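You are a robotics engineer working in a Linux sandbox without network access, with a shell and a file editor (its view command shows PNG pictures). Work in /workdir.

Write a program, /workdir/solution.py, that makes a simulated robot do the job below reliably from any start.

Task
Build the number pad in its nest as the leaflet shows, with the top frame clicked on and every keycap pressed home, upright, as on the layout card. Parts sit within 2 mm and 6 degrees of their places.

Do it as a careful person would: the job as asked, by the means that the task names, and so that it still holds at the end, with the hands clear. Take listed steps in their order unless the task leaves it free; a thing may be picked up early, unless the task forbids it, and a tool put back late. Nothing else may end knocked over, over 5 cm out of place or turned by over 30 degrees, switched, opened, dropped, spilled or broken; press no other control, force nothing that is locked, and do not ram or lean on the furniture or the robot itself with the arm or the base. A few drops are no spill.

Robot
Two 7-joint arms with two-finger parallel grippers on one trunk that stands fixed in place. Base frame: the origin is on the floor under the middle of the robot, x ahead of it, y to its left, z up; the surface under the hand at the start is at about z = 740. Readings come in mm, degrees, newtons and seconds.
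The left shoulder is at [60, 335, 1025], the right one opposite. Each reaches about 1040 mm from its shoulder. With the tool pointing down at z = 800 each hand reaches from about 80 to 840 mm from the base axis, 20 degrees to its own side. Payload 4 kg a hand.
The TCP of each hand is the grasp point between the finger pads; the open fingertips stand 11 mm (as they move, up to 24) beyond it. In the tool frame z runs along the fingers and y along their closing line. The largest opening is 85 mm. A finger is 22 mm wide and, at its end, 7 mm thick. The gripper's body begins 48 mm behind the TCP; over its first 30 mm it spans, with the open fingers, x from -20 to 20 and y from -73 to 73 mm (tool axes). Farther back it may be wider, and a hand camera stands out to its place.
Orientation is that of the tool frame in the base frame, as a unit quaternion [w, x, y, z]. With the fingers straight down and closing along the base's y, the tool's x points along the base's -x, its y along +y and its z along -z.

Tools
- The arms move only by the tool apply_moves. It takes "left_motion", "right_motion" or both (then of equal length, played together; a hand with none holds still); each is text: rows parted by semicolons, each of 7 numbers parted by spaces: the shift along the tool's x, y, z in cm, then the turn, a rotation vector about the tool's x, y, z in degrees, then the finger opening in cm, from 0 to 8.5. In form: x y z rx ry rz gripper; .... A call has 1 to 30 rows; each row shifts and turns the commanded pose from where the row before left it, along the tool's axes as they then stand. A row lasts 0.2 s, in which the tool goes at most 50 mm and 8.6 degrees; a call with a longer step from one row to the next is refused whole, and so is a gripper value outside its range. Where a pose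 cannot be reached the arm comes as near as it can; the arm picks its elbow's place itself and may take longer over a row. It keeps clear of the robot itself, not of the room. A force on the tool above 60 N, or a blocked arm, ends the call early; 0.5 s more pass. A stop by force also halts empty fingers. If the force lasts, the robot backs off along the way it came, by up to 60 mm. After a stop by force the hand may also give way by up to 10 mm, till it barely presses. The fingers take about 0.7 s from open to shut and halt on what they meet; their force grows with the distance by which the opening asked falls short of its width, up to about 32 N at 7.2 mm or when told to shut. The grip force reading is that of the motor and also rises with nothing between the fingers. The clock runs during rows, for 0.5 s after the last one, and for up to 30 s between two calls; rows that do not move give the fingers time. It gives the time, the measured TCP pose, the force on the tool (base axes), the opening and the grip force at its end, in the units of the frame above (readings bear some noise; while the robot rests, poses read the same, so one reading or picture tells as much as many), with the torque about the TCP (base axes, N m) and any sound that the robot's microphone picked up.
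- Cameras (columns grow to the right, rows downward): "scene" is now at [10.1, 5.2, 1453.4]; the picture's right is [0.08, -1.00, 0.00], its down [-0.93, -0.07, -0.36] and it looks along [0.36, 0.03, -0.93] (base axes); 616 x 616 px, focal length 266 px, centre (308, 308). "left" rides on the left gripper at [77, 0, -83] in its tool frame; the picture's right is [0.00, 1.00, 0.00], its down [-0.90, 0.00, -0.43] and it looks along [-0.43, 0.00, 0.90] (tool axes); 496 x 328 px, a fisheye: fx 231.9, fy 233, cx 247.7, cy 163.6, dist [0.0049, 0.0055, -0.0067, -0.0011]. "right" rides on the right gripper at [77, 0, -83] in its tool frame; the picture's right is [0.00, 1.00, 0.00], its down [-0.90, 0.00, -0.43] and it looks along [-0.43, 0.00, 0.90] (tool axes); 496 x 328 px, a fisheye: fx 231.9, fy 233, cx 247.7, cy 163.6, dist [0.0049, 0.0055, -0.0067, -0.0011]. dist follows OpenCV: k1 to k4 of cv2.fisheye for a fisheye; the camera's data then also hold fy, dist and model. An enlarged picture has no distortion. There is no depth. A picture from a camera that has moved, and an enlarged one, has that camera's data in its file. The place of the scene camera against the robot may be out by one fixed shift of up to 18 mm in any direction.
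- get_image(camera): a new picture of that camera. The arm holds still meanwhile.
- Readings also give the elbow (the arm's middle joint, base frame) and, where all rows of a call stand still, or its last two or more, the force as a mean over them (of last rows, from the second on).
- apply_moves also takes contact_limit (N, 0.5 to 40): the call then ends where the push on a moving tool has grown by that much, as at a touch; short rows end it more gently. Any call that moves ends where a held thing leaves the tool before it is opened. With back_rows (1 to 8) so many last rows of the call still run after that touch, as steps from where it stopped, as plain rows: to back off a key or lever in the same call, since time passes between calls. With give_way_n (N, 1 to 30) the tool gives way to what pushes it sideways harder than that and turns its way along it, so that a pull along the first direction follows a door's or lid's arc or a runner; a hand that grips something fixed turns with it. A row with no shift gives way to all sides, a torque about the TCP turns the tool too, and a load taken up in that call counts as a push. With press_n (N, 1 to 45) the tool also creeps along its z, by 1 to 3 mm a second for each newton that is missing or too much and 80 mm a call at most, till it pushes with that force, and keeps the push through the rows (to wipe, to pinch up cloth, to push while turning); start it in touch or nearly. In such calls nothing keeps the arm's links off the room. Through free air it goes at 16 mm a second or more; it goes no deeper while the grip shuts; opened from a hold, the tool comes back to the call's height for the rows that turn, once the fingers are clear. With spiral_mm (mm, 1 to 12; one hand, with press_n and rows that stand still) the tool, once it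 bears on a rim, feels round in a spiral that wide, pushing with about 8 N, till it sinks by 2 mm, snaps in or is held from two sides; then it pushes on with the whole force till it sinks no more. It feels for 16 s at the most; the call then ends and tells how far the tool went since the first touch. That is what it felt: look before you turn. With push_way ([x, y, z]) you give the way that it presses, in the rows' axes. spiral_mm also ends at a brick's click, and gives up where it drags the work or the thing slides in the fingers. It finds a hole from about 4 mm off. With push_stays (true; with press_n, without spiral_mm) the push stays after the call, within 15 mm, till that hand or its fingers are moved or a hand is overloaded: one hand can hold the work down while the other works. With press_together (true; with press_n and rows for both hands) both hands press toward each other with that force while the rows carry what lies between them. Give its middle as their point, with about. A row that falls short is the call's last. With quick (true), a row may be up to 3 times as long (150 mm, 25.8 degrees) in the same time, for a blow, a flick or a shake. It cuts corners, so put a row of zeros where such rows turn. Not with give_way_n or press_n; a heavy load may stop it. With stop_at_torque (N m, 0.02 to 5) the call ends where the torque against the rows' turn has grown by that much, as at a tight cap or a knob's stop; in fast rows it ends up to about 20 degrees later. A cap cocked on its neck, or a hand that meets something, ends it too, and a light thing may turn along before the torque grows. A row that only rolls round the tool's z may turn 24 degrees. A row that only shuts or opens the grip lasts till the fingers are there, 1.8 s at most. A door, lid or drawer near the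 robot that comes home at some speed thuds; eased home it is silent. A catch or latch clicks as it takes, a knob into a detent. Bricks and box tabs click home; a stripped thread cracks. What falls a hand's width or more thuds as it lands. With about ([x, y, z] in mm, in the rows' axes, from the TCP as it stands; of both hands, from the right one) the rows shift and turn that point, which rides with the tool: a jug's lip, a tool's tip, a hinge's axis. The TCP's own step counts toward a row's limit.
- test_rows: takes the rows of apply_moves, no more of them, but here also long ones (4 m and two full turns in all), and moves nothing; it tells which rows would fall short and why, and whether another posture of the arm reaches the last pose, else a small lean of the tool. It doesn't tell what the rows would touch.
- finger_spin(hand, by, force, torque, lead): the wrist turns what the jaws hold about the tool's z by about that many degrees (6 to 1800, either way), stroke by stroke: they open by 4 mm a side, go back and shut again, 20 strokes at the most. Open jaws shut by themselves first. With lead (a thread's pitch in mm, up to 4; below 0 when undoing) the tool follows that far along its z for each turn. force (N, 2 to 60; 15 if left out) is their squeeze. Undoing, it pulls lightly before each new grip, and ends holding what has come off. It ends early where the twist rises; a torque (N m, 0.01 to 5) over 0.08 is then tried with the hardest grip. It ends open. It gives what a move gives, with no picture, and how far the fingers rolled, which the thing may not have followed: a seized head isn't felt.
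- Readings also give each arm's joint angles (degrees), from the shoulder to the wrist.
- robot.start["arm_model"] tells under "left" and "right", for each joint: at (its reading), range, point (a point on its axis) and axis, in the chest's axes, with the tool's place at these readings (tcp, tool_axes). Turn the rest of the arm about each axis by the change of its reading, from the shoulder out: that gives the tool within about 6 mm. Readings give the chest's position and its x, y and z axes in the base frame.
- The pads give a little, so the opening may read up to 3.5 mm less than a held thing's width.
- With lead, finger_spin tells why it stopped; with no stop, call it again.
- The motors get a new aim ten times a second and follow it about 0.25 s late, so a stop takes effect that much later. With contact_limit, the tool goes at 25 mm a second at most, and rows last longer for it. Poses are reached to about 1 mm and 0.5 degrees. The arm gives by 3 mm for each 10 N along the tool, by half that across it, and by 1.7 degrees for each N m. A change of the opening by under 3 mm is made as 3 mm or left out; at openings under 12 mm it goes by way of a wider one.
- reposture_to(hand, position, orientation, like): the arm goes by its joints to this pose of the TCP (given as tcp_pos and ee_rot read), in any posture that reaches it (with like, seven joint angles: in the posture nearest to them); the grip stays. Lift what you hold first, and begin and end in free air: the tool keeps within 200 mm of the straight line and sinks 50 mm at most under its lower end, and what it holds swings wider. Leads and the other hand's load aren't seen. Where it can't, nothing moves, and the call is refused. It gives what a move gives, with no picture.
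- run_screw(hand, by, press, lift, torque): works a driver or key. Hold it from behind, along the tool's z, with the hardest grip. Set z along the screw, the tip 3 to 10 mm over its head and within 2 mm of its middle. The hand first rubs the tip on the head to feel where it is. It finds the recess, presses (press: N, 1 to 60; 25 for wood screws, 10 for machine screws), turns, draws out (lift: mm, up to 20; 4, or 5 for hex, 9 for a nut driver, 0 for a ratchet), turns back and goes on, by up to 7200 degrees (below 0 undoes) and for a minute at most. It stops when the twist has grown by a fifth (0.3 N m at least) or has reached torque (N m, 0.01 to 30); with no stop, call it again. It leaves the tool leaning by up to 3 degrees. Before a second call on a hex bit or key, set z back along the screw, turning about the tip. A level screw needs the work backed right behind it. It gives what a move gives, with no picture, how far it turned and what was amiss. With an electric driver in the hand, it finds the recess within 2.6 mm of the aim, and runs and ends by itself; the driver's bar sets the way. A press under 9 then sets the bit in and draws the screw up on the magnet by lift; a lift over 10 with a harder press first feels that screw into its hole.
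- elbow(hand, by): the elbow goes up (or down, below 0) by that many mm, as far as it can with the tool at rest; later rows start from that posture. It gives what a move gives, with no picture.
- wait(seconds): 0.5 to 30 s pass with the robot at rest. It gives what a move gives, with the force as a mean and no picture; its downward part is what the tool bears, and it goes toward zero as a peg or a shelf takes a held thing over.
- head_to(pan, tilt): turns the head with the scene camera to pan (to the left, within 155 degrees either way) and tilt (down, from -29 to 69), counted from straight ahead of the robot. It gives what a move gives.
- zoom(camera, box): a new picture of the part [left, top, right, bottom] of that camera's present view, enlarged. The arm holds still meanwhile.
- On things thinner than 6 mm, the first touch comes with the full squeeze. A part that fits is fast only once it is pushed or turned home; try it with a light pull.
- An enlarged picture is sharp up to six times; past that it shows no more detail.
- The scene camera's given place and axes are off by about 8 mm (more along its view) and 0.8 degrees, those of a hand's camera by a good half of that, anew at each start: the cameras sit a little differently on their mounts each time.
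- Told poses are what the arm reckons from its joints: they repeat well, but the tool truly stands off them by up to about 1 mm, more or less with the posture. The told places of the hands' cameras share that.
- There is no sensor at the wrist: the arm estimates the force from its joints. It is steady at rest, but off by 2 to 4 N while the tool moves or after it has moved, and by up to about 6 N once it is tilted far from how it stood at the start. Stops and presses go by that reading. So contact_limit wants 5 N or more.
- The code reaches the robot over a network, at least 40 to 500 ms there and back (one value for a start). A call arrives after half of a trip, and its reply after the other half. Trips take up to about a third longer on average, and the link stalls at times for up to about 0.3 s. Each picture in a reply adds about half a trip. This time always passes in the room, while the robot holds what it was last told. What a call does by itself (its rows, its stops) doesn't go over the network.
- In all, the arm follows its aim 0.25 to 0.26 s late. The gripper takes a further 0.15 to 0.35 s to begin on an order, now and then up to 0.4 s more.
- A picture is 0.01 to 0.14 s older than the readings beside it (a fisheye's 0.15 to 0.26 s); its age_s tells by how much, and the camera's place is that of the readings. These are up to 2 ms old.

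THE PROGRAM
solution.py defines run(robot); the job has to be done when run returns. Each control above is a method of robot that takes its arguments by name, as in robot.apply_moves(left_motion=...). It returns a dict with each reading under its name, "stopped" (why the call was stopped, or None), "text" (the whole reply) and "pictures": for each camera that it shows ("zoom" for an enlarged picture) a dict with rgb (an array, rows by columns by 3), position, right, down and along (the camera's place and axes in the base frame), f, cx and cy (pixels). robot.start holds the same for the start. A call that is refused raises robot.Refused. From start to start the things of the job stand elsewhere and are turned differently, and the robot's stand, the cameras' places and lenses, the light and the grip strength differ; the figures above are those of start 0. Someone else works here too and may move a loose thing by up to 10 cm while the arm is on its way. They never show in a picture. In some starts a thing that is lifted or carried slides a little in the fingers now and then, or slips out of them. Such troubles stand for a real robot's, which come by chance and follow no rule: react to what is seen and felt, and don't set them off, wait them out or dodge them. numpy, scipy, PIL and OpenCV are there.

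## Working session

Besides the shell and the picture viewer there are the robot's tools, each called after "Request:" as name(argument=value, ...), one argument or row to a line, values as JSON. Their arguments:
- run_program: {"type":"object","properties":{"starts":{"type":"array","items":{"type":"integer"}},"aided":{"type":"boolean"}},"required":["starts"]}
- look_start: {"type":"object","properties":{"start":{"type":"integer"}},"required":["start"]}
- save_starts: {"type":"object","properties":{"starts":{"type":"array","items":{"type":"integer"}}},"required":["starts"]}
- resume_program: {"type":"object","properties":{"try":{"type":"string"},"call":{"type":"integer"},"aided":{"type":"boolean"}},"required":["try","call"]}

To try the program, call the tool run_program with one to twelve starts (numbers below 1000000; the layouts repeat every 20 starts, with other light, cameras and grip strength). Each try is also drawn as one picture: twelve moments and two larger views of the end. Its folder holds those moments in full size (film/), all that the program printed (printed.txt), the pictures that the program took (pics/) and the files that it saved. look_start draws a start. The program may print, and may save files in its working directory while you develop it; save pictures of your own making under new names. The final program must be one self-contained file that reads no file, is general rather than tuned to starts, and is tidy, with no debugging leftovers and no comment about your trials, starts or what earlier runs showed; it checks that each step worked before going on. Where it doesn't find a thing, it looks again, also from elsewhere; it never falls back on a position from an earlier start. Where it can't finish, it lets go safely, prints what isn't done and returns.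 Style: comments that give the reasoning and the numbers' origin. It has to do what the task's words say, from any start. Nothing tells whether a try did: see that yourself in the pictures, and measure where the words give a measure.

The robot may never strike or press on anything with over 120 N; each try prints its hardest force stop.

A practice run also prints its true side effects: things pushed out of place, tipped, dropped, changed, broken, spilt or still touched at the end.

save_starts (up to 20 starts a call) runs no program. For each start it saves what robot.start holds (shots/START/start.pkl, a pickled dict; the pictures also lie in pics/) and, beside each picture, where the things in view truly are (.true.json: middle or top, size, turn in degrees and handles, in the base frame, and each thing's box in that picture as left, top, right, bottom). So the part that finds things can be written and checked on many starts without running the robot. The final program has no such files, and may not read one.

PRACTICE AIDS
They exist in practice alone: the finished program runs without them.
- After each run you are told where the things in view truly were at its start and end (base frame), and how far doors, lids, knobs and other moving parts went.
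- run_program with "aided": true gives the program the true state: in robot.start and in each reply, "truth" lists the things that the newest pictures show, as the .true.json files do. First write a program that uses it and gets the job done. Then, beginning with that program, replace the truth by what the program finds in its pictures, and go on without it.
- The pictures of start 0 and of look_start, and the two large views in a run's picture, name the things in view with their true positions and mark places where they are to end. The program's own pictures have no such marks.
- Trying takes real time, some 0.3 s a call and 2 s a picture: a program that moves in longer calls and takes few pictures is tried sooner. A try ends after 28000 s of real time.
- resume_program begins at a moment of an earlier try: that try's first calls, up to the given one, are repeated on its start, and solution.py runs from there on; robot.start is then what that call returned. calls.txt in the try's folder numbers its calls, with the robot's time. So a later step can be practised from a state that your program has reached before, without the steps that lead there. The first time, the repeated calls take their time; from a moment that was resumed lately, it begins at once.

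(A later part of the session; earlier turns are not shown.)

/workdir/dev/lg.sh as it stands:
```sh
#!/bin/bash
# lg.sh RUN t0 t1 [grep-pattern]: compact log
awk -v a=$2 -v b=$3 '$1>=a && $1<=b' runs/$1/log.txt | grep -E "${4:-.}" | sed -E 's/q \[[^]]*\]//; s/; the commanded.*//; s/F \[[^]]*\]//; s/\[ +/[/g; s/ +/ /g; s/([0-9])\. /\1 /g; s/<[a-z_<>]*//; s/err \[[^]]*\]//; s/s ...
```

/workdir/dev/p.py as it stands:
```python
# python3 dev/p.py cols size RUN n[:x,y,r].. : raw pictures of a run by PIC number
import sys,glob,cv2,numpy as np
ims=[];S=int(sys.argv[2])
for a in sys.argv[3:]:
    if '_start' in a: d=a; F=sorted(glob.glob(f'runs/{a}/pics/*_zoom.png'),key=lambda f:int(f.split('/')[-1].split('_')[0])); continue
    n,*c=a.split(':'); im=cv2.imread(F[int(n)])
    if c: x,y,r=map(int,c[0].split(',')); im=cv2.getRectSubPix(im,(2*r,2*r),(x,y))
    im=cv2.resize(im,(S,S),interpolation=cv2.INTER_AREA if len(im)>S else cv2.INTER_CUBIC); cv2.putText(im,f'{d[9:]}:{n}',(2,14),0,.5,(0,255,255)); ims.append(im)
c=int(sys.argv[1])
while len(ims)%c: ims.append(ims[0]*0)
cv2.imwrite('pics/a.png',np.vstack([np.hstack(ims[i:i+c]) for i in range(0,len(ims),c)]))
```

Request:
run_program(
  starts=[43,41,47,60,50,51],
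  aided=true,
)

```text
start 43: the program ran to its end; ended at 800 s after 513 calls; force stops 0; side effects: none; picture: runs/029_start43/film.png
truly, at the start (base frame, mm): green membrane middle [576.0, 240.0, 757.0], turned -81.0 degrees; blue dome sheet middle [590.0, 153.0, 759.0], turned -81.0 degrees; top frame middle [563.0, 327.0, 761.0], turned -81.0 degrees; seven keycap middle [623.0, -132.0, 749.0], turned 145.0 degrees; eight keycap middle [342.0, -336.0, 749.0], turned 143.0 degrees; nine keycap middle [478.0, 94.0, 749.0], turned -180.0 degrees; four keycap middle [574.0, -125.0, 749.0], turned 12.0 degrees; five keycap middle [480.0, -376.0, 749.0], turned -135.0 degrees; six keycap middle [433.0, 100.0, 749.0], turned 34.0 degrees; one keycap middle [347.0, -279.0, 749.0], turned 93.0 degrees; two keycap middle [370.0, 37.0, 749.0], turned -118.0 degrees; three keycap middle [620.0, -184.0, 749.0], turned 134.0 degrees; zero keycap middle [618.0, 44.0, 749.0], turned 65.0 degrees; delete keycap middle [395.0, -23.0, 749.0], turned 1.0 degrees; enter keycap middle [621.0, -7.0, 749.0], turned -150.0 degrees; parts rest middle [576.0, 240.0, 748.0], turned -81.0 degrees
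truly, at the end (base frame, mm): green membrane middle [502.0, 15.0, 758.0], turned -82.0 degrees; blue dome sheet middle [590.0, 153.0, 759.0], turned -81.0 degrees; top frame middle [563.0, 327.0, 761.0], turned -81.0 degrees; seven keycap middle [623.0, -132.0, 749.0], turned 145.0 degrees; eight keycap middle [342.0, -336.0, 749.0], turned 143.0 degrees; nine keycap middle [478.0, 94.0, 749.0], turned -180.0 degrees; four keycap middle [574.0, -125.0, 749.0], turned 12.0 degrees; five keycap middle [480.0, -376.0, 749.0], turned -135.0 degrees; six keycap middle [433.0, 100.0, 749.0], turned 34.0 degrees; one keycap middle [347.0, -279.0, 749.0], turned 93.0 degrees; two keycap middle [370.0, 37.0, 749.0], turned -118.0 degrees; three keycap middle [620.0, -184.0, 749.0], turned 134.0 degrees; zero keycap middle [397.0, -224.0, 749.0], turned 108.0 degrees; delete keycap middle [339.0, -99.0, 749.0], turned 1.0 degrees; enter keycap middle [621.0, -7.0, 749.0], turned -150.0 degrees; blue plug middle [359.0, 577.0, 746.0], turned -180.0 degrees
the green membrane: it is not in the fingers
the green membrane: not where it was
the green membrane: it is not in the fingers
the green membrane: it is not in the fingers
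the green membrane: it is not in the fingers
the green membrane: it is not in the fingers
the green membrane: it is not in the fingers
the green membrane: it is not in the fingers
Stopped: gave up on the green membrane
Not done: green membrane, blue dome sheet, top frame, 7, 8, 9, 4, 5, 6, 1, 2, 3, 0, DEL, ENT

start 41: the program ran to its end; ended at 329 s after 232 calls; force stops 0; side effects: none; picture: runs/029_start41/film.png
truly, at the start (base frame, mm): green membrane middle [425.0, 309.0, 757.0], turned -66.0 degrees; blue dome sheet middle [461.0, 229.0, 759.0], turned -66.0 degrees; top frame middle [389.0, 389.0, 761.0], turned -66.0 degrees; seven keycap middle [310.0, 73.0, 749.0], turned -122.0 degrees; eight keycap middle [497.0, -45.0, 749.0], turned -29.0 degrees; nine keycap middle [288.0, 226.0, 749.0], turned 60.0 degrees; four keycap middle [448.0, -294.0, 749.0], turned -67.0 degrees; five keycap middle [522.0, 5.0, 749.0], turned 54.0 degrees; six keycap middle [272.0, 132.0, 749.0], turned 106.0 degrees; one keycap middle [360.0, -23.0, 749.0], turned -118.0 degrees; two keycap middle [539.0, 93.0, 749.0], turned 151.0 degrees; three keycap middle [285.0, -70.0, 749.0], turned 16.0 degrees; zero keycap middle [536.0, 44.0, 749.0], turned 71.0 degrees; delete keycap middle [319.0, -301.0, 749.0], turned -62.0 degrees; enter keycap middle [504.0, -199.0, 749.0], turned -56.0 degrees; key layout card middle [664.0, -204.0, 873.0], turned -107.0 degrees
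truly, at the end (base frame, mm): green membrane middle [410.0, 74.0, 755.0], turned -90.0 degrees; blue dome sheet middle [411.0, 75.0, 758.0], turned -90.0 degrees; top frame middle [410.0, 75.0, 766.0], turned -90.0 degrees; seven keycap middle [310.0, 73.0, 749.0], turned -122.0 degrees; eight keycap middle [497.0, -45.0, 749.0], turned -29.0 degrees; nine keycap middle [288.0, 226.0, 749.0], turned 60.0 degrees; four keycap middle [448.0, -294.0, 749.0], turned -67.0 degrees; five keycap middle [522.0, 5.0, 749.0], turned 54.0 degrees; six keycap middle [299.0, -145.0, 749.0], turned 71.0 degrees; one keycap middle [360.0, -23.0, 749.0], turned -118.0 degrees; two keycap middle [539.0, 93.0, 749.0], turned 151.0 degrees; three keycap middle [285.0, -70.0, 749.0], turned 16.0 degrees; zero keycap middle [536.0, 44.0, 749.0], turned 71.0 degrees; delete keycap middle [319.0, -301.0, 749.0], turned -62.0 degrees; enter keycap middle [504.0, -199.0, 749.0], turned -56.0 degrees; blue dome box middle [375.0, -520.0, 748.0], turned -90.0 degrees
the green membrane: it is not in the fingers
the green membrane: not where it was
the blue dome sheet: it is not in the fingers
the blue dome sheet: not where it was
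the top frame: it is not in the fingers
the top frame: not where it was
Stopped: end of test
Not done: 7, 8, 9, 4, 5, 6, 1, 2, 3, 0, DEL, ENT

start 47: the program ran to its end; ended at 514 s after 293 calls; force stops 0; side effects: none; picture: runs/029_start47/film.png
truly, at the start (base frame, mm): green membrane middle [431.0, 246.0, 757.0], turned -95.0 degrees; blue dome sheet middle [424.0, 159.0, 759.0], turned -95.0 degrees; top frame middle [439.0, 334.0, 761.0], turned -95.0 degrees; seven keycap middle [610.0, 59.0, 749.0], turned 14.0 degrees; eight keycap middle [364.0, -114.0, 749.0], turned 16.0 degrees; nine keycap middle [643.0, -149.0, 749.0], turned -127.0 degrees; four keycap middle [376.0, 9.0, 749.0], turned 65.0 degrees; five keycap middle [377.0, -224.0, 749.0], turned -146.0 degrees; six keycap middle [575.0, -121.0, 749.0], turned -95.0 degrees; one keycap middle [419.0, -234.0, 749.0], turned -54.0 degrees; two keycap middle [564.0, 148.0, 749.0], turned -30.0 degrees; three keycap middle [615.0, -97.0, 749.0], turned 138.0 degrees; zero keycap middle [403.0, -55.0, 749.0], turned 51.0 degrees; delete keycap middle [441.0, -124.0, 749.0], turned 127.0 degrees; enter keycap middle [632.0, 20.0, 749.0], turned -123.0 degrees; keycap carrier middle [510.0, -240.0, 745.0], turned -90.0 degrees
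truly, at the end (base frame, mm): green membrane middle [510.0, -25.0, 755.0], turned -90.0 degrees; blue dome sheet middle [510.0, -25.0, 758.0], turned -90.0 degrees; top frame middle [510.0, -25.0, 766.0], turned -90.0 degrees; seven keycap middle [610.0, 59.0, 749.0], turned 14.0 degrees; eight keycap middle [364.0, -114.0, 749.0], turned 16.0 degrees; nine keycap middle [643.0, -149.0, 749.0], turned -127.0 degrees; four keycap middle [397.0, -296.0, 749.0], turned 97.0 degrees; five keycap middle [377.0, -224.0, 749.0], turned -146.0 degrees; six keycap middle [575.0, -121.0, 749.0], turned -95.0 degrees; one keycap middle [419.0, -234.0, 749.0], turned -54.0 degrees; two keycap middle [564.0, 148.0, 749.0], turned -30.0 degrees; three keycap middle [615.0, -97.0, 749.0], turned 138.0 degrees; zero keycap middle [403.0, -55.0, 749.0], turned 51.0 degrees; delete keycap middle [441.0, -124.0, 749.0], turned 127.0 degrees; enter keycap middle [632.0, 20.0, 749.0], turned -123.0 degrees; blue plug middle [359.0, 576.0, 746.0], turned 180.0 degrees
the green membrane: it is not in the fingers
the blue dome sheet: it is not in the fingers
the blue dome sheet: not where it was
the blue dome sheet: it is not in the fingers
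the top frame: it is not in the fingers
Stopped: end of test
Not done: 7, 8, 9, 4, 5, 6, 1, 2, 3, 0, DEL, ENT

start 60: the program ran to its end; ended at 529 s after 292 calls; force stops 0; side effects: np domes is still touched; picture: runs/029_start60/film.png
truly, at the start (base frame, mm): green membrane middle [378.0, 255.0, 757.0], turned -73.0 degrees; blue dome sheet middle [404.0, 170.0, 759.0], turned -73.0 degrees; top frame middle [353.0, 339.0, 761.0], turned -73.0 degrees; seven keycap middle [306.0, -148.0, 749.0], turned -71.0 degrees; eight keycap middle [347.0, -62.0, 749.0], turned 72.0 degrees; nine keycap middle [508.0, 66.0, 749.0], turned 140.0 degrees; four keycap middle [277.0, -225.0, 749.0], turned -160.0 degrees; five keycap middle [299.0, -2.0, 749.0], turned 108.0 degrees; six keycap middle [508.0, -312.0, 749.0], turned 91.0 degrees; one keycap middle [553.0, -93.0, 749.0], turned 171.0 degrees; two keycap middle [540.0, -145.0, 749.0], turned 114.0 degrees; three keycap middle [500.0, -171.0, 749.0], turned 121.0 degrees; zero keycap middle [497.0, 111.0, 749.0], turned -83.0 degrees; delete keycap middle [326.0, -352.0, 749.0], turned -156.0 degrees; enter keycap middle [285.0, -352.0, 749.0], turned -146.0 degrees; key layout card middle [704.0, -240.0, 873.0], turned -70.0 degrees
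truly, at the end (base frame, mm): green membrane middle [410.0, 25.0, 755.0], turned -89.0 degrees; blue dome sheet middle [194.0, 89.0, 742.0], turned -90.0 degrees; top frame middle [353.0, 339.0, 761.0], turned -73.0 degrees; seven keycap middle [306.0, -148.0, 749.0], turned -71.0 degrees; eight keycap middle [347.0, -62.0, 749.0], turned 72.0 degrees; nine keycap middle [508.0, 66.0, 749.0], turned 140.0 degrees; four keycap middle [277.0, -225.0, 749.0], turned -160.0 degrees; five keycap middle [299.0, -2.0, 749.0], turned 108.0 degrees; six keycap middle [508.0, -312.0, 749.0], turned 91.0 degrees; one keycap middle [553.0, -93.0, 749.0], turned 171.0 degrees; two keycap middle [540.0, -145.0, 749.0], turned 114.0 degrees; three keycap middle [500.0, -171.0, 749.0], turned 121.0 degrees; zero keycap middle [530.0, -231.0, 749.0], turned -78.0 degrees; delete keycap middle [326.0, -352.0, 749.0], turned -156.0 degrees; enter keycap middle [285.0, -352.0, 749.0], turned -146.0 degrees; blue dome box middle [375.0, -570.0, 748.0], turned -90.0 degrees
the green membrane: it is not in the fingers
the blue dome sheet: it is not in the fingers
the blue dome sheet: not where it was
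the blue dome sheet: not where it was
the blue dome sheet: not where it was
the blue dome sheet: not where it was
the blue dome sheet: not where it was
Stopped: gave up on the blue dome sheet
Not done: blue dome sheet, top frame, 7, 8, 9, 4, 5, 6, 1, 2, 3, 0, DEL, ENT

start 50: the program ran to its end; ended at 392 s after 284 calls; force stops 0; side effects: none; picture: runs/029_start50/film.png
truly, at the start (base frame, mm): green membrane middle [358.0, 264.0, 757.0], turned -67.0 degrees; blue dome sheet middle [392.0, 183.0, 759.0], turned -67.0 degrees; top frame middle [324.0, 345.0, 761.0], turned -67.0 degrees; seven keycap middle [558.0, -216.0, 749.0], turned -69.0 degrees; eight keycap middle [364.0, -204.0, 749.0], turned -94.0 degrees; nine keycap middle [331.0, -88.0, 749.0], turned -148.0 degrees; four keycap middle [645.0, -101.0, 749.0], turned -119.0 degrees; five keycap middle [535.0, -65.0, 749.0], turned -147.0 degrees; six keycap middle [470.0, -77.0, 749.0], turned 159.0 degrees; one keycap middle [305.0, -35.0, 749.0], turned -105.0 degrees; two keycap middle [333.0, -237.0, 749.0], turned -40.0 degrees; three keycap middle [521.0, -322.0, 749.0], turned -26.0 degrees; zero keycap middle [585.0, 13.0, 749.0], turned 172.0 degrees; delete keycap middle [517.0, 155.0, 749.0], turned -54.0 degrees; enter keycap middle [446.0, -326.0, 749.0], turned 98.0 degrees; key layout card middle [700.0, -245.0, 873.0], turned -102.0 degrees
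truly, at the end (base frame, mm): green membrane middle [460.0, 24.0, 755.0], turned -90.0 degrees; blue dome sheet middle [461.0, 24.0, 758.0], turned -90.0 degrees; top frame middle [295.0, 309.0, 761.0], turned -95.0 degrees; seven keycap middle [558.0, -216.0, 749.0], turned -69.0 degrees; eight keycap middle [364.0, -204.0, 749.0], turned -94.0 degrees; nine keycap middle [331.0, -88.0, 749.0], turned -148.0 degrees; four keycap middle [645.0, -101.0, 749.0], turned -119.0 degrees; five keycap middle [535.0, -65.0, 749.0], turned -147.0 degrees; six keycap middle [470.0, -77.0, 749.0], turned 159.0 degrees; one keycap middle [305.0, -35.0, 749.0], turned -105.0 degrees; two keycap middle [333.0, -237.0, 749.0], turned -40.0 degrees; three keycap middle [521.0, -322.0, 749.0], turned -26.0 degrees; zero keycap middle [585.0, 13.0, 749.0], turned 172.0 degrees; delete keycap middle [517.0, 155.0, 749.0], turned -54.0 degrees; enter keycap middle [446.0, -326.0, 749.0], turned 98.0 degrees; blue dome box middle [425.0, -570.0, 748.0], turned -90.0 degrees
the green membrane: it is not in the fingers
the green membrane: not where it was
the blue dome sheet: it is not in the fingers
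the blue dome sheet: not where it was
the blue dome sheet: it is not in the fingers
the top frame: out of reach
the top frame: out of reach
the top frame: out of reach
Stopped: gave up on the top frame
Not done: top frame, 7, 8, 9, 4, 5, 6, 1, 2, 3, 0, DEL, ENT

start 51: the program ran to its end; ended at 533 s after 374 calls; force stops 0; side effects: none; picture: runs/029_start51/film.png
truly, at the start (base frame, mm): green membrane middle [514.0, 320.0, 757.0], turned -90.0 degrees; blue dome sheet middle [514.0, 232.0, 759.0], turned -90.0 degrees; top frame middle [514.0, 408.0, 761.0], turned -90.0 degrees; seven keycap middle [563.0, -8.0, 749.0], turned -70.0 degrees; eight keycap middle [426.0, 202.0, 749.0], turned -15.0 degrees; nine keycap middle [457.0, -316.0, 749.0], turned 138.0 degrees; four keycap middle [608.0, -279.0, 749.0], turned -44.0 degrees; five keycap middle [400.0, -294.0, 749.0], turned 54.0 degrees; six keycap middle [326.0, -42.0, 749.0], turned 64.0 degrees; one keycap middle [520.0, -27.0, 749.0], turned 68.0 degrees; two keycap middle [631.0, -169.0, 749.0], turned -4.0 degrees; three keycap middle [378.0, 44.0, 749.0], turned -101.0 degrees; zero keycap middle [388.0, -60.0, 749.0], turned 56.0 degrees; delete keycap middle [601.0, -79.0, 749.0], turned -96.0 degrees; enter keycap middle [634.0, -121.0, 749.0], turned 128.0 degrees; bottom case middle [510.0, 75.0, 758.0], turned -90.0 degrees
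truly, at the end (base frame, mm): green membrane middle [511.0, 75.0, 755.0], turned -90.0 degrees; blue dome sheet middle [510.0, 75.0, 758.0], turned -90.0 degrees; top frame middle [510.0, 75.0, 766.0], turned -90.0 degrees; seven keycap middle [563.0, -8.0, 749.0], turned -70.0 degrees; eight keycap middle [394.0, -124.0, 749.0], turned -54.0 degrees; nine keycap middle [457.0, -316.0, 749.0], turned 138.0 degrees; four keycap middle [608.0, -279.0, 749.0], turned -44.0 degrees; five keycap middle [400.0, -294.0, 749.0], turned 54.0 degrees; six keycap middle [326.0, -42.0, 749.0], turned 64.0 degrees; one keycap middle [520.0, -27.0, 749.0], turned 68.0 degrees; two keycap middle [631.0, -169.0, 749.0], turned -4.0 degrees; three keycap middle [378.0, 44.0, 749.0], turned -101.0 degrees; zero keycap middle [388.0, -60.0, 749.0], turned 56.0 degrees; delete keycap middle [601.0, -79.0, 749.0], turned -96.0 degrees; enter keycap middle [634.0, -121.0, 749.0], turned 128.0 degrees; yellow connector box middle [390.0, -520.0, 748.0], turned -87.0 degrees
the green membrane: it is not in the fingers
the green membrane: not where it was
the blue dome sheet: it is not in the fingers
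the blue dome sheet: not where it was
the top frame: it is not in the fingers
the top frame: not where it was
Stopped: end of test
Not done: 7, 8, 9, 4, 5, 6, 1, 2, 3, 0, DEL, ENT
```

```bash
cd /workdir; dev/lay.sh 029_start43 | head -75
```

```text
   #14s 0.93 [572, 239, 756, 0, -1, 9]
   #15l 0.93 [575, 240, 756, 0, 0, 9]
55.3 l lower<pick_layer [574.7, 239.9, 771.9] 9 69.4/0N F -2 1 2 
56.9 l set_grip<pick_la [575.2, 240.2, 771.7] 9 56.8/6N F -2 1 1 
57.9 CHAOS green membrane row 5 7 [6.02 22.4 54.01]
63.2 PRINT the green membrane: it is not in the fingers
   #16l 0.75 [503, 14, 756, -4, -36, -164]
   #17l 0.90 [518, 18, 755, -25, 2, 12]
   #18l 0.90 [518, 18, 755, -24, 2, 12]
76.1 l lower<pick_layer [522.9, 27.8, 775.0] 12 69.4/0N F -1 3 2 TOUCH
76.8 l set_grip<pick_la [522.9, 27.8, 775.0] 12 69.4/0N F -1 3 2 
91.3 r lower<pick_cap<m [617.7, 43.9, 776.6] -25 29.9/0N F -1 -0 -0 
100.0 r lower<set_down<m [396.7, -224.2, 776.7] 18 16.3/8N F 0 1 0 
   #21s 0.43 [589, 154, 756, -1, 1, 9]
   #22s 0.96 [517, 17, 755, -25, 1, 12]
   #23l 0.91 [518, 18, 755, -24, 2, 12]
118.5 l lower<pick_layer [523.1, 27.6, 775.4] 12 69.4/0N F -1 3 3 TOUCH
119.3 l set_grip<pick_la [523.3, 27.9, 775.2] 12 69.4/0N F -1 3 2 
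125.2 l lower<push_layer [576.2, 51.8, 770.4] 12 5.1/0N F -2 1 2 
128.8 l push_layer<lay<w [514.0, 39.7, 774.2] 12 5.1/0N F 3 3 4 
129.7 l push_layer<lay<w [515.5, 38.8, 775.0] 12 5.1/0N F -2 2 -1 
   #24s 0.42 [588, 154, 756, -1, 1, 9]
   #25s 0.95 [502, 14, 755, -24, 1, 12]
   #26l 0.91 [503, 15, 756, -24, 2, 12]
146.5 l lower<pick_layer [507.0, 24.3, 776.5] 11 69.4/0N F -0 1 4 TOUCH
147.2 l set_grip<pick_la [507.0, 24.5, 776.4] 11 69.4/0N F 0 1 4 
156.3 PRINT the green membrane: not where it was
   #28s 0.41 [588, 154, 756, -1, 1, 9]
   #29s 0.95 [502, 14, 755, -24, 1, 12]
   #30l 0.91 [503, 14, 756, -24, 2, 12]
172.1 l lower<pick_layer [507.5, 24.0, 776.7] 11 69.4/0N F 0 3 3 TOUCH
172.9 l set_grip<pick_la [507.5, 24.1, 776.7] 11 69.4/0N F 0 3 4 
196.9 l lower<pick_cap<m [462.4, -2.7, 798.6] -29 36.0/0N F -2 -1 0 
204.6 PRINT the green membrane: it is not in the fingers
   #39s 0.42 [588, 154, 756, -1, 1, 9]
   #40s 0.95 [502, 14, 755, -24, 1, 12]
   #41l 0.91 [503, 15, 756, -24, 2, 12]
220.9 l lower<pick_layer [507.0, 24.6, 776.2] 11 68.7/0N F -0 2 1 TOUCH
221.7 l set_grip<pick_la [507.0, 24.7, 776.3] 11 68.7/0N F -0 2 1 
251.4 l lower<pick_cap<m [459.7, -12.1, 795.0] 46 36.0/0N F 0 1 3 
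259.2 PRINT the green membrane: it is not in the fingers
   #51s 0.43 [589, 154, 756, -1, 1, 9]
   #52s 0.95 [501, 15, 756, -24, -1, 8]
   #53l 0.91 [501, 15, 757, -24, 0, 8]
276.4 l lower<pick_layer [502.7, 25.2, 775.0] 8 69.4/1N F -1 3 2 TOUCH
277.2 l set_grip<pick_la [502.7, 25.1, 775.0] 8 69.4/1N F -1 4 2 
301.6 l lower<pick_cap<m [528.3, 7.9, 803.2] -22 36.0/0N F -2 1 1 
309.3 PRINT the green membrane: it is not in the fingers
   #62s 0.43 [588, 154, 756, -1, 2, 9]
   #63s 0.95 [501, 15, 756, -24, -1, 8]
   #64l 0.91 [501, 15, 757, -24, 0, 8]
326.1 l lower<pick_layer [501.7, 24.4, 776.1] 8 69.4/0N F -1 3 2 TOUCH
326.9 l set_grip<pick_la [501.9, 24.6, 776.1] 8 69.4/0N F -1 3 2 
354.4 l lower<pick_cap<m [529.6, -0.4, 801.1] 7 36.0/0N F -1 1 0 
362.1 PRINT the green membrane: it is not in the fingers
   #74s 0.43 [589, 154, 756, -1, 1, 9]
   #75s 0.96 [501, 15, 756, -24, -1, 8]
   #76l 0.91 [501, 15, 757, -24, 0, 8]
377.4 l lower<pick_layer [502.7, 23.6, 776.7] 8 69.7/1N F -2 4 2 TOUCH
378.2 l set_grip<pick_la [502.7, 23.6, 776.8] 8 69.7/0N F -2 4 2 
417.4 l lower<pick_cap<m [536.0, -1.5, 800.6] -45 36.4/0N F -3 0 2 
425.4 PRINT the green membrane: it is not in the fingers
   #87s 0.42 [588, 154, 756, -1, 1, 9]
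   #88s 0.95 [501, 15, 756, -24, -1, 8]
   #89l 0.90 [501, 15, 757, -24, 0, 8]
441.3 l lower<pick_layer [502.8, 24.5, 776.4] 8 68.7/0N F -3 3 2 TOUCH
442.1 l set_grip<pick_la [502.8, 24.6, 776.4] 8 68.7/1N F -2 3 2 
472.9 l lower<pick_cap<m [533.0, 0.7, 797.4] 7 35.7/0N F -2 1 1 
480.5 PRINT the green membrane: it is not in the fingers
   #100s 0.42 [589, 154, 756, -1, 1, 9]
   #101s 0.95 [501, 15, 756, -24, -1, 8]
   #102l 0.91 [501, 15, 757, -24, 0, 8]
496.8 l lower<pick_layer [502.8, 24.5, 776.2] 8 69.4/0N F -1 3 2 TOUCH
497.6 l set_grip<pick_la [502.8, 24.7, 776.0] 8 69.4/0N F -1 3 2 
521.0 l lower<pick_cap<m [537.5, 8.0, 804.7] -44 36.4/0N F -1 0 1 
```

```bash
cd /workdir && dev/lay.sh 029_start60 | grep -v "s 0\.[0-7]" | sed -n 14,90p
```

```text
   #21l 1.00 [404, 170, 757, 0, 0, 17]
107.8 l lower<pick_layer [404.2, 169.8, 772.4] 17 69.2/0N F 1 0 1 
110.2 l set_grip<pick_la [404.0, 169.9, 772.2] 17 57.0/6N F 1 -0 1 
111.4 CHAOS blue dome sheet row 2 5 [-2.31 54.57 53.84]
117.2 PRINT the blue dome sheet: it is not in the fingers
   #22l 0.66 [411, 25, 755, -1, 1, 0]
121.0 PRINT the blue dome sheet: not where it was
   #24s 1.00 [410, 75, 752, -18, 0, 5]
   #25l 0.98 [409, 75, 754, -18, 1, 5]
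136.5 l lower<pick_layer [410.7, 79.6, 769.2] 5 69.2/0N F -0 -0 1 
138.3 l set_grip<pick_la [410.6, 82.3, 772.4] 5 55.5/4N F -2 5 8 
139.9 l set_grip<pick_la [410.2, 82.1, 771.7] 5 69.6/0N F -2 1 -0 
155.7 r lower<pick_cap<m [496.9, 111.0, 774.2] 6 30.0/0N F -1 -2 2 
164.4 r lower<set_down<m [530.0, -231.6, 775.1] 12 16.6/5N F -1 0 1 
   #29s 0.98 [409, 77, 752, -18, 0, 5]
   #30l 0.98 [408, 77, 754, -18, 1, 5]
183.0 l lower<pick_layer [410.5, 81.7, 768.9] 5 69.6/0N F -1 0 0 
184.8 l set_grip<pick_la [410.4, 84.4, 771.6] 5 55.9/4N F -3 5 7 
187.0 l set_grip<pick_la [410.5, 84.4, 771.9] 5 69.2/0N F -0 0 -1 
194.5 l lower<push_layer [469.6, 105.5, 772.1] 5 5.9/0N F -0 1 2 
198.3 l push_layer<lay<w [404.9, 99.4, 773.9] 5 5.9/0N F 2 1 3 
199.3 l push_layer<lay<w [408.1, 99.5, 777.2] 5 5.9/0N F -1 2 -0 
   #32s 0.99 [366, 87, 747, -14, -2, -1]
   #33l 0.93 [367, 87, 748, -13, -2, -1]
213.8 l lower<pick_layer [363.9, 92.2, 769.5] -1 69.9/0N F -2 2 2 TOUCH
214.7 l set_grip<pick_la [364.0, 92.2, 769.5] -1 69.9/1N F -2 2 2 
221.9 l lower<push_layer [432.0, 94.4, 770.1] -1 5.5/0N F 0 3 2 
223.5 l push_layer<lay<w [425.5, 92.7, 769.8] -1 5.5/0N F 3 4 1 TOUCH
224.5 l push_layer<lay<w [429.4, 92.7, 774.3] -1 5.5/0N F 1 1 1 
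   #35s 0.99 [366, 87, 747, -14, -2, -1]
   #36l 0.93 [367, 87, 748, -13, -2, -1]
238.6 l lower<pick_layer [364.0, 92.7, 769.3] -1 69.6/1N F -1 1 3 TOUCH
239.6 l set_grip<pick_la [364.0, 92.7, 769.4] -1 69.6/1N F -1 1 2 
247.1 l lower<push_layer [430.9, 107.9, 769.2] -1 5.5/0N F 1 1 2 
250.9 l push_layer<lay<w [365.4, 109.1, 770.5] -1 5.5/0N F 2 0 1 
251.9 l push_layer<lay<w [370.0, 108.7, 774.4] -1 5.5/0N F -0 1 1 
   #38s 0.99 [353, 90, 746, -14, -1, 0]
   #39l 0.95 [353, 90, 746, -13, -1, 0]
265.6 l lower<pick_layer [351.7, 94.9, 768.5] 0 69.2/0N F -1 -1 0 TOUCH
266.5 l set_grip<pick_la [351.5, 95.2, 768.6] 0 68.8/0N F -2 -1 0 
274.4 l lower<push_layer [416.2, 97.2, 770.7] 0 6.7/0N F -0 2 2 TOUCH
278.1 l push_layer<lay<w [351.4, 96.9, 772.0] 0 6.7/0N F 1 0 -0 
279.1 l push_layer<lay<w [354.5, 97.3, 775.6] 0 6.7/0N F -0 1 0 
   #41s 0.99 [294, 92, 742, -1, -4, 1]
   #42l 1.00 [294, 91, 743, 0, -5, 1]
293.4 l lower<pick_layer [286.9, 91.6, 758.6] 1 69.6/0N F -0 1 2 
295.4 l set_grip<pick_la [286.6, 92.0, 760.8] 1 55.5/2N F -1 2 8 
297.6 l set_grip<pick_la [286.4, 91.8, 760.9] 1 69.2/0N F -0 1 2 
305.8 l lower<push_layer [357.7, 114.0, 769.1] 1 5.2/0N F 0 0 2 TOUCH
309.6 l push_layer<lay<w [291.5, 112.6, 769.9] 1 5.2/0N F 2 2 0 
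310.5 l push_layer<lay<w [296.2, 112.4, 774.5] 1 5.2/0N F -0 1 1 
   #44s 0.94 [413, 25, 750, 1, 1, 1]
   #46s 0.99 [292, 92, 740, -1, 1, 1]
   #47l 1.00 [292, 92, 739, 0, 0, 1]
328.2 l lower<pick_layer [292.8, 92.6, 756.4] 1 69.6/0N F -1 1 4 
330.0 l set_grip<pick_la [292.6, 92.3, 759.9] 1 55.5/4N F -1 1 14 
332.2 l set_grip<pick_la [292.3, 92.1, 760.7] 1 69.6/0N F -0 0 1 
339.6 l lower<push_layer [355.8, 93.5, 771.5] 1 29.6/0N F -0 1 2 TOUCH
342.0 l push_layer<lay<w [321.7, 92.0, 772.7] 1 29.6/0N F 1 1 2 
343.7 l lower<push_layer [322.2, 91.8, 767.8] 1 29.6/0N F -0 2 2 TOUCH
347.5 l push_layer<lay<w [252.1, 89.5, 767.6] -0 29.6/0N F 2 1 5 
348.5 l push_layer<lay<w [255.3, 89.7, 769.9] -0 29.6/0N F -1 0 0 
   #49s 0.99 [275, 91, 737, -1, 0, 1]
   #50l 1.00 [275, 91, 739, 0, 0, 1]
361.8 l lower<pick_layer [274.8, 90.6, 756.3] 1 69.9/0N F 1 1 5 
364.0 l set_grip<pick_la [274.8, 90.8, 759.7] 0 56.2/5N F 1 2 13 
366.2 l set_grip<pick_la [274.4, 91.0, 760.6] 0 68.8/0N F 1 1 0 
374.0 l lower<push_layer [339.0, 90.9, 771.6] 0 30.0/0N F -1 0 1 TOUCH
376.6 l push_layer<lay<w [303.5, 90.6, 772.5] 0 30.0/0N F -0 1 0 
378.2 l lower<push_layer [304.1, 90.3, 767.7] 0 30.0/0N F -1 2 3 TOUCH
381.4 l push_layer<lay<w [253.2, 89.8, 767.5] 0 30.0/0N F 3 2 7 
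382.3 l push_layer<lay<w [255.5, 90.2, 770.1] 0 30.0/0N F -0 0 1 
   #52s 0.99 [262, 90, 737, -1, 0, 0]
   #53l 1.00 [263, 90, 739, 0, 0, 0]
395.9 l lower<pick_layer [263.7, 89.8, 756.5] 0 69.2/0N F -1 2 2 TOUCH
397.9 l set_grip<pick_la [263.6, 89.9, 759.9] 0 55.5/4N F -1 4 11 
400.1 l set_grip<pick_la [263.2, 90.0, 760.7] 0 68.8/0N F -1 1 -0 
```

```bash
cd /workdir && dev/lay.sh 029_start50 | grep -v "s 0\.[0-7]" | sed -n 1,120p | cut -c1-90 | grep -v "PRINT the top frame: out"
```

```text
   #15s 0.93 [356, 263, 755, -1, -1, 23]
   #16l 0.91 [357, 264, 757, 0, 0, 23]
56.5 l lower<pick_layer [357.8, 264.1, 773.0] 23 69.3/0N F -1 -0 0 
58.3 l set_grip<pick_la [357.7, 264.0, 773.1] 23 56.7/7N F -1 -0 0 
59.3 CHAOS green membrane row 2 7 [-58.64 139.38 54.14]
65.8 PRINT the green membrane: it is not in the fingers
   #17l 0.28 [453, 25, 773, -3, 1, -180]
69.3 PRINT the green membrane: not where it was
   #18s 0.93 [399, 166, 757, 0, -1, 13]
   #19l 0.92 [399, 165, 761, 0, 0, 13]
80.4 l lower<pick_layer [399.2, 165.2, 777.5] 13 69.3/0N F 0 0 1 
82.0 l set_grip<pick_la [399.5, 166.9, 780.2] 13 55.2/2N F -3 3 8 
83.6 l set_grip<pick_la [399.5, 166.6, 780.5] 13 69.3/0N F 0 -0 -0 
89.2 l lower<push_layer [459.4, 186.5, 780.9] 13 6.3/0N F -1 -1 0 
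92.8 l push_layer<lay<w [396.1, 171.8, 782.1] 13 6.3/0N F 2 2 2 
93.5 l push_layer<lay<w [399.8, 172.3, 785.4] 13 6.3/0N F -1 2 -2 
   #20s 0.91 [342, 147, 757, -1, -1, 17]
   #21l 0.91 [342, 147, 761, 0, 0, 17]
103.0 l lower<pick_layer [342.8, 147.4, 777.0] 17 69.5/0N F -1 2 2 
104.6 l set_grip<pick_la [342.5, 147.8, 780.1] 17 55.6/2N F -4 2 6 
106.6 l set_grip<pick_la [342.4, 148.0, 780.6] 17 69.5/0N F -2 1 -1 
111.7 l lower<push_layer [397.7, 186.8, 781.9] 17 6.1/0N F -2 0 3 
115.3 l push_layer<lay<w [335.1, 167.9, 783.2] 17 6.1/0N F 2 3 4 
116.1 l push_layer<lay<w [338.3, 168.2, 786.2] 17 6.1/0N F -1 2 -1 
   #22s 0.92 [285, 129, 757, -1, -1, 16]
   #23l 0.92 [285, 129, 761, 0, 0, 16]
125.5 l lower<pick_layer [285.3, 128.7, 777.4] 16 69.3/1N F 1 1 3 
127.1 l set_grip<pick_la [284.5, 129.7, 779.8] 16 55.6/4N F -2 3 11 
129.1 l set_grip<pick_la [283.9, 129.7, 780.3] 16 69.3/0N F -0 0 1 
134.9 l lower<push_layer [344.2, 153.6, 782.1] 16 6.3/0N F -1 1 4 
136.8 l push_layer<lay<w [318.0, 145.5, 782.6] 16 6.3/0N F 3 1 3 
137.6 l push_layer<lay<w [321.7, 145.7, 786.2] 16 6.3/0N F -2 1 -2 
   #24s 0.99 [262, 123, 756, -1, -2, 13]
   #25l 0.92 [262, 123, 761, 0, 0, 13]
147.2 l lower<pick_layer [261.9, 123.5, 776.8] 13 69.5/0N F 0 1 4 
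148.7 l set_grip<pick_la [261.7, 124.4, 777.9] 13 56.7/4N F -1 4 4 
   #26l 0.81 [450, 27, 776, -4, -17, -1]
154.8 l lower<place_laye [473.8, 24.8, 784.2] 2 56.5/4N F -4 2 8 
   #27l 0.86 [448, 26, 778, -8, -13, -1]
161.2 l lower<place_laye [472.9, 23.3, 784.3] 2 57.5/8N F -5 1 11 
   #28l 0.83 [448, 26, 779, -8, -11, -1]
167.7 l lower<place_laye [472.3, 23.1, 783.8] 2 58.0/8N F -3 1 13 
   #29l 0.89 [459, 25, 755, 0, 0, 0]
   #30s 0.97 [356, 127, 746, 21, 7, 39]
   #31l 1.00 [356, 128, 749, 21, 7, 39]
183.2 l lower<pick_layer [361.8, 121.2, 770.0] 39 69.5/0N F -2 0 2 TOUCH
184.0 l set_grip<pick_la [361.7, 121.1, 770.0] 39 69.5/0N F -2 0 2 
190.3 l lower<push_layer [419.1, 151.5, 768.8] 39 5.2/0N F 0 1 1 
193.9 l push_layer<lay<w [374.6, 115.8, 770.3] 39 5.7/0N F -2 0 2 TOUCH
194.6 l push_layer<lay<w [378.7, 115.2, 773.2] 39 5.2/0N F -3 0 -1 
   #32s 1.00 [335, 106, 748, 18, 7, 41]
   #33l 1.00 [336, 107, 748, 18, 7, 42]
205.3 l lower<pick_layer [341.0, 101.0, 767.6] 42 69.3/0N F -2 1 3 TOUCH
206.1 l set_grip<pick_la [340.9, 101.5, 767.9] 42 69.3/0N F -2 -0 2 
212.2 l lower<push_layer [388.6, 144.4, 767.5] 42 5.2/0N F -1 1 2 
215.8 l push_layer<lay<w [339.8, 100.5, 768.9] 42 5.2/0N F 0 3 2 
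216.5 l push_layer<lay<w [342.8, 100.8, 772.1] 42 5.2/0N F -3 2 -2 
   #35s 0.99 [296, 64, 739, 3, -1, 42]
   #36l 1.00 [295, 64, 742, 3, -2, 42]
228.3 l lower<pick_layer [296.0, 64.0, 761.0] 42 69.3/0N F -1 2 2 TOUCH
229.1 l set_grip<pick_la [296.0, 64.1, 761.0] 42 69.3/0N F -1 1 2 
235.7 l lower<push_layer [356.9, 90.4, 764.2] 41 6.1/0N F -3 1 1 
238.1 l push_layer<lay<w [330.5, 65.8, 764.1] 41 6.1/0N F 2 3 7 
238.8 l push_layer<lay<w [333.5, 65.1, 766.2] 41 6.1/0N F -1 -1 0 
   #38s 0.89 [462, 25, 750, -1, -1, 0]
   #40s 1.00 [263, 49, 740, 2, -2, 32]
   #41l 1.00 [264, 50, 742, 1, -3, 32]
253.9 l lower<pick_layer [264.3, 50.3, 757.5] 32 69.3/0N F -2 2 1 
255.7 l set_grip<pick_la [263.8, 50.2, 759.7] 33 55.2/3N F -2 2 4 
257.3 l set_grip<pick_la [263.6, 50.2, 759.9] 33 69.5/0N F -1 0 -1 
259.1 l set_grip<pick_la [263.6, 50.2, 759.9] 33 55.2/1N F -1 1 -1 
260.2 l set_grip<pick_la [263.6, 50.2, 759.9] 33 69.3/0N F -1 0 -1 
262.0 l set_grip<pick_la [263.6, 50.1, 760.2] 33 53.1/2N F -2 1 -0 
263.2 l set_grip<pick_la [263.5, 50.1, 760.1] 33 69.3/0N F -2 1 -2 
269.9 l lower<push_layer [314.2, 89.8, 768.9] 32 5.2/0N F -3 1 3 TOUCH
271.0 l push_layer<lay<w [308.6, 86.6, 770.0] 33 5.2/0N F -0 0 1 
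271.8 l push_layer<lay<w [312.7, 86.9, 774.0] 33 5.2/0N F -2 1 -1 
   #43s 0.89 [462, 25, 750, -1, -1, 0]
   #45s 0.99 [263, 49, 740, 1, -2, 33]
   #46l 1.00 [263, 50, 742, 1, -3, 33]
286.9 l lower<pick_layer [263.5, 50.7, 757.8] 33 69.5/0N F -1 2 1 
288.5 l set_grip<pick_la [263.4, 50.6, 759.7] 33 56.1/3N F -2 2 5 
289.9 CHAOS blue dome sheet row 0 6 [-175.85 22.67 55.84]
295.0 PRINT the blue dome sheet: it is not in the fingers
   #47l 0.92 [461, 25, 754, 0, 1, 0]
298.1 PRINT the blue dome sheet: not where it was
   #49s 0.93 [278, 42, 749, 10, -6, 31]
   #50l 0.99 [285, 45, 739, 0, 0, 29]
309.6 l lower<pick_layer [286.5, 44.2, 756.2] 29 69.3/1N F -0 1 4 
311.4 l set_grip<pick_la [286.0, 44.3, 759.8] 29 56.1/4N F -2 2 12 
313.4 l set_grip<pick_la [285.9, 44.7, 760.6] 29 69.5/0N F -1 0 -1 
320.5 l lower<push_layer [341.3, 76.0, 763.3] 29 29.6/0N F -1 0 2 TOUCH
323.7 l push_layer<lay<w [302.8, 36.3, 763.3] 0 29.6/0N F 1 4 4 
324.5 l push_layer<lay<w [306.4, 36.6, 765.6] 0 29.6/0N F -4 1 0 
   #52s 0.87 [461, 25, 751, -1, -1, 0]
   #54s 1.00 [242, 41, 738, -1, 1, 3]
   #55l 1.00 [244, 42, 740, 0, 0, 3]
339.4 l lower<pick_layer [215.3, 40.2, 755.5] 3 69.5/0N F -1 1 0 
340.9 l set_grip<pick_la [215.2, 40.1, 755.5] 3 54.8/1N F -1 1 0 
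342.1 l set_grip<pick_la [215.2, 40.1, 755.5] 3 68.9/0N F -1 1 -0 
348.1 l set_grip<pick_la [215.2, 40.1, 755.5] 3 55.2/0N F -1 1 0 
349.2 l set_grip<pick_la [215.2, 40.2, 755.5] 3 69.3/0N F -1 1 0 
351.0 l set_grip<pick_la [215.2, 40.2, 755.7] 3 54.0/1N F -1 1 0 
352.2 l set_grip<pick_la [215.2, 40.2, 755.7] 3 69.5/0N F -1 1 0 
354.0 l set_grip<pick_la [215.1, 40.2, 755.9] 3 52.5/2N F -2 2 1 
   #56l 0.92 [461, 24, 777, 0, 1, 0]
359.8 l lower<place_laye [431.2, 24.9, 781.5] -0 52.5/1N F -1 1 0 
   #57l 1.00 [461, 24, 761, 0, -7, 0]
365.4 l lower<pick_layer [458.9, 24.0, 776.4] 0 69.3/0N F -1 1 1 
367.0 l set_grip<pick_la [459.0, 24.2, 776.5] 0 54.8/1N F -1 2 1 
368.1 l set_grip<pick_la [458.9, 24.2, 776.5] 0 69.5/0N F -2 1 1 
369.7 l set_grip<pick_la [458.9, 24.2, 776.5] 0 54.4/0N F -1 1 1 
370.9 l set_grip<pick_la [458.9, 24.2, 776.5] 0 69.5/0N F -1 1 1 
372.9 l set_grip<pick_la [458.9, 24.2, 776.5] 0 54.4/0N F -1 1 1 
374.0 l set_grip<pick_la [458.9, 24.2, 776.5] 0 69.5/0N F -1 1 1 
375.6 l set_grip<pick_la [459.1, 24.4, 776.8] 0 51.7/0N F -1 1 1 
377.7 PRINT the blue dome sheet: it is not in the fingers
   #58l 0.88 [461, 24, 754, 0, 0, 0]
   #59s 1.00 [293, 308, 752, 0, -1, -5]
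```

```bash
cd /workdir && python3 dev/p.py 3 500 029_start43 23 26 53 029_start60 42 47 53; dev/lay.sh 029_start60 | grep -v "s 0\.[0-7]" | sed -n 91,130p;  tail -3 runs/029_start60/log.txt | cut -c1-200
```

```text
408.2 l lower<push_layer [326.3, 90.4, 763.4] 0 30.0/0N F 1 1 2 TOUCH
412.2 l push_layer<lay<w [253.1, 89.4, 763.3] -0 30.0/0N F 2 1 4 
413.3 l push_layer<lay<w [256.8, 89.5, 766.4] 0 29.6/0N F -0 0 0 
   #55s 0.95 [413, 25, 749, 1, 1, 1]
   #59l 0.76 [195, 88, 740, 0, 0, 0]
437.1 l lower<pick_layer [165.9, 88.8, 760.7] -0 68.8/0N F -1 1 0 
438.1 l set_grip<pick_la [165.8, 88.7, 760.8] -0 68.8/0N F -1 1 0 
446.0 l lower<push_layer [258.4, 88.2, 763.7] 0 29.6/0N F 0 1 2 TOUCH
447.2 l push_layer<lay<w [254.4, 87.8, 763.4] 0 30.0/0N F 1 1 3 
448.1 l push_layer<lay<w [256.5, 88.3, 766.7] 0 29.6/0N F -2 1 -1 
   #61s 0.94 [413, 25, 750, 1, 1, 1]
   #65r 0.50 [423, -142, 745, 1, 0, 0]
466.4 PRINT the blue dome sheet: not where it was
   #67s 0.94 [413, 25, 750, 1, 1, 1]
   #71r 0.50 [423, -142, 746, 1, 0, 0]
484.9 PRINT the blue dome sheet: not where it was
   #73s 0.95 [413, 25, 750, 1, 1, 1]
   #77r 0.50 [424, -142, 746, 1, 0, 0]
505.1 PRINT the blue dome sheet: not where it was
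   #79s 0.95 [413, 25, 750, 1, 1, 1]
   #83r 0.50 [423, -142, 745, 1, 0, 0]
524.5 PRINT the blue dome sheet: not where it was
524.5 PRINT Stopped: gave up on the blue dome sheet
528.6 PRINT Not done: blue dome sheet, top frame, 7, 8, 9, 4, 5, 6, 1, 2, 3, 0, DEL, ENT
528.6 cpu 90.14551532099999
 528.6   r park<use<clear_hands [ 399.4 -450.4 1000.2] yaw -45 err [-0.6 -0.4  0.2] open 69.2/0N F [-1.  0.  1.] q [-54  14 -43 103  10  66 144]  
 528.6 PRINT Not done: blue dome sheet, top frame, 7, 8, 9, 4, 5, 6, 1, 2, 3, 0, DEL, ENT
 528.6 cpu 90.14551532099999
```

View /workdir/pics/a.png

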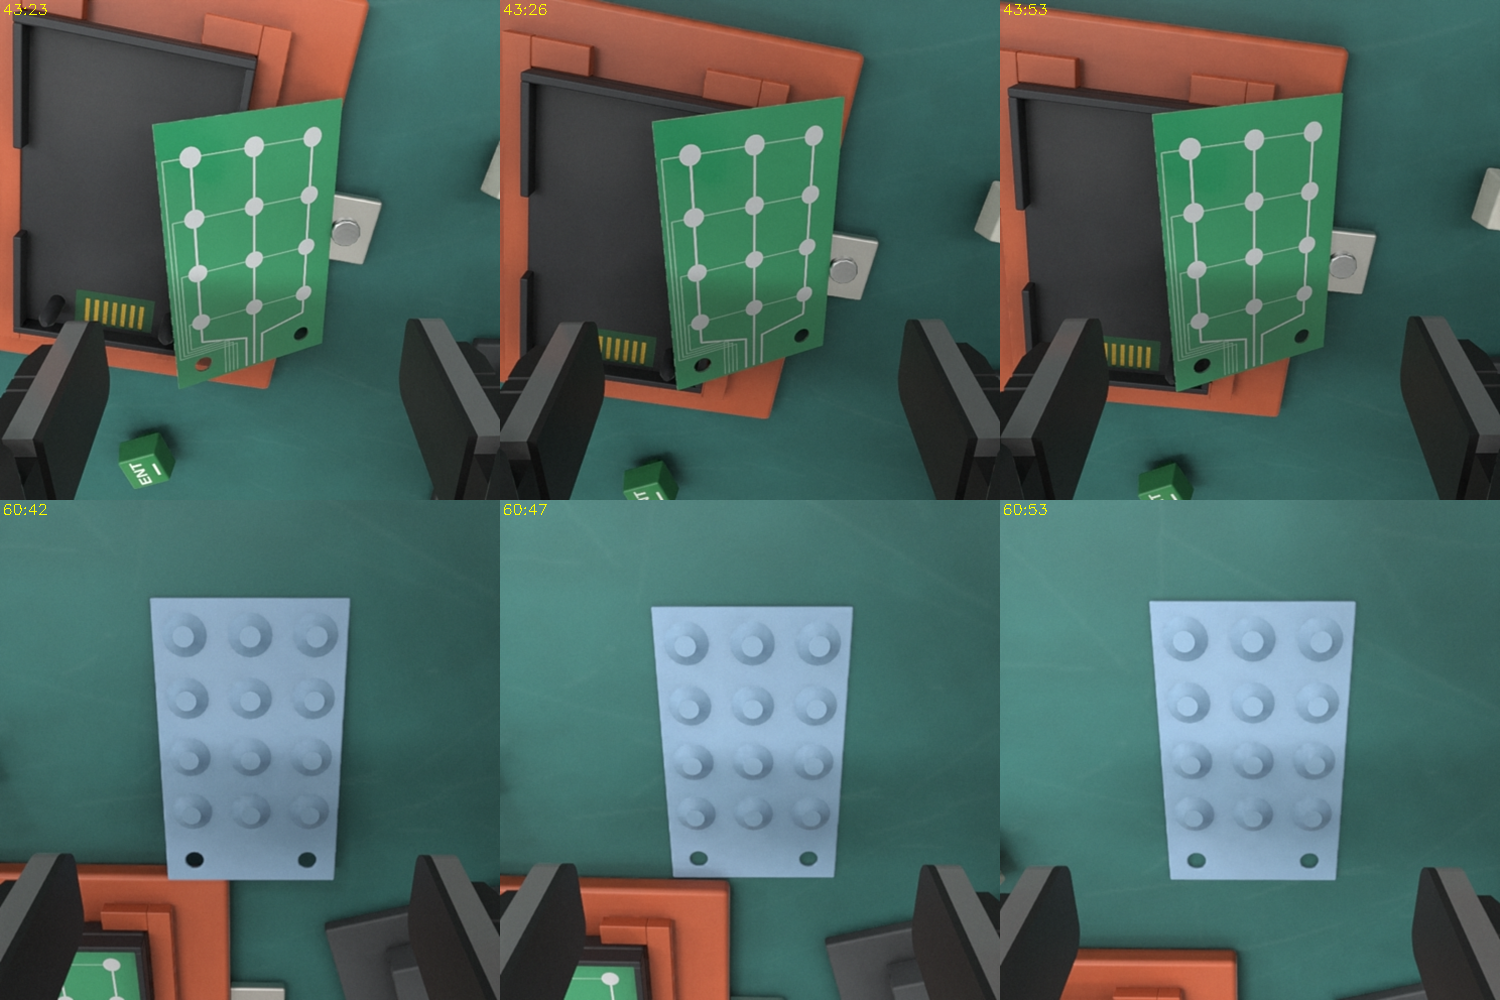

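```bash
cd /workdir && python3 dev/p.py 3 500 029_start60 57 59 63 029_start50 19 26 59; W=220 dev/lg.sh 029_start60 425 440 | grep -v FIT | head -20
```

```text
 431.7 l go [193.3 88.4 825.1] yaw -0  open 68.8/0N 
 434.0 l travel [166 88.6 826.5] yaw -0  open 68.8/0N 
 435.3 l go [165.8 88.8 768.7] yaw 0  open 68.8/0N 
 437.1 l lower [165.9 88.8 760.7] yaw -0  open 68.8/0N 
 438.1 l set_grip [165.8 88.7 760.8] yaw -0 open 68.8/0N 
 439.1 l pick_layer3 [165.6 88.4 775.3] yaw -0  open 68.8/0N 
```

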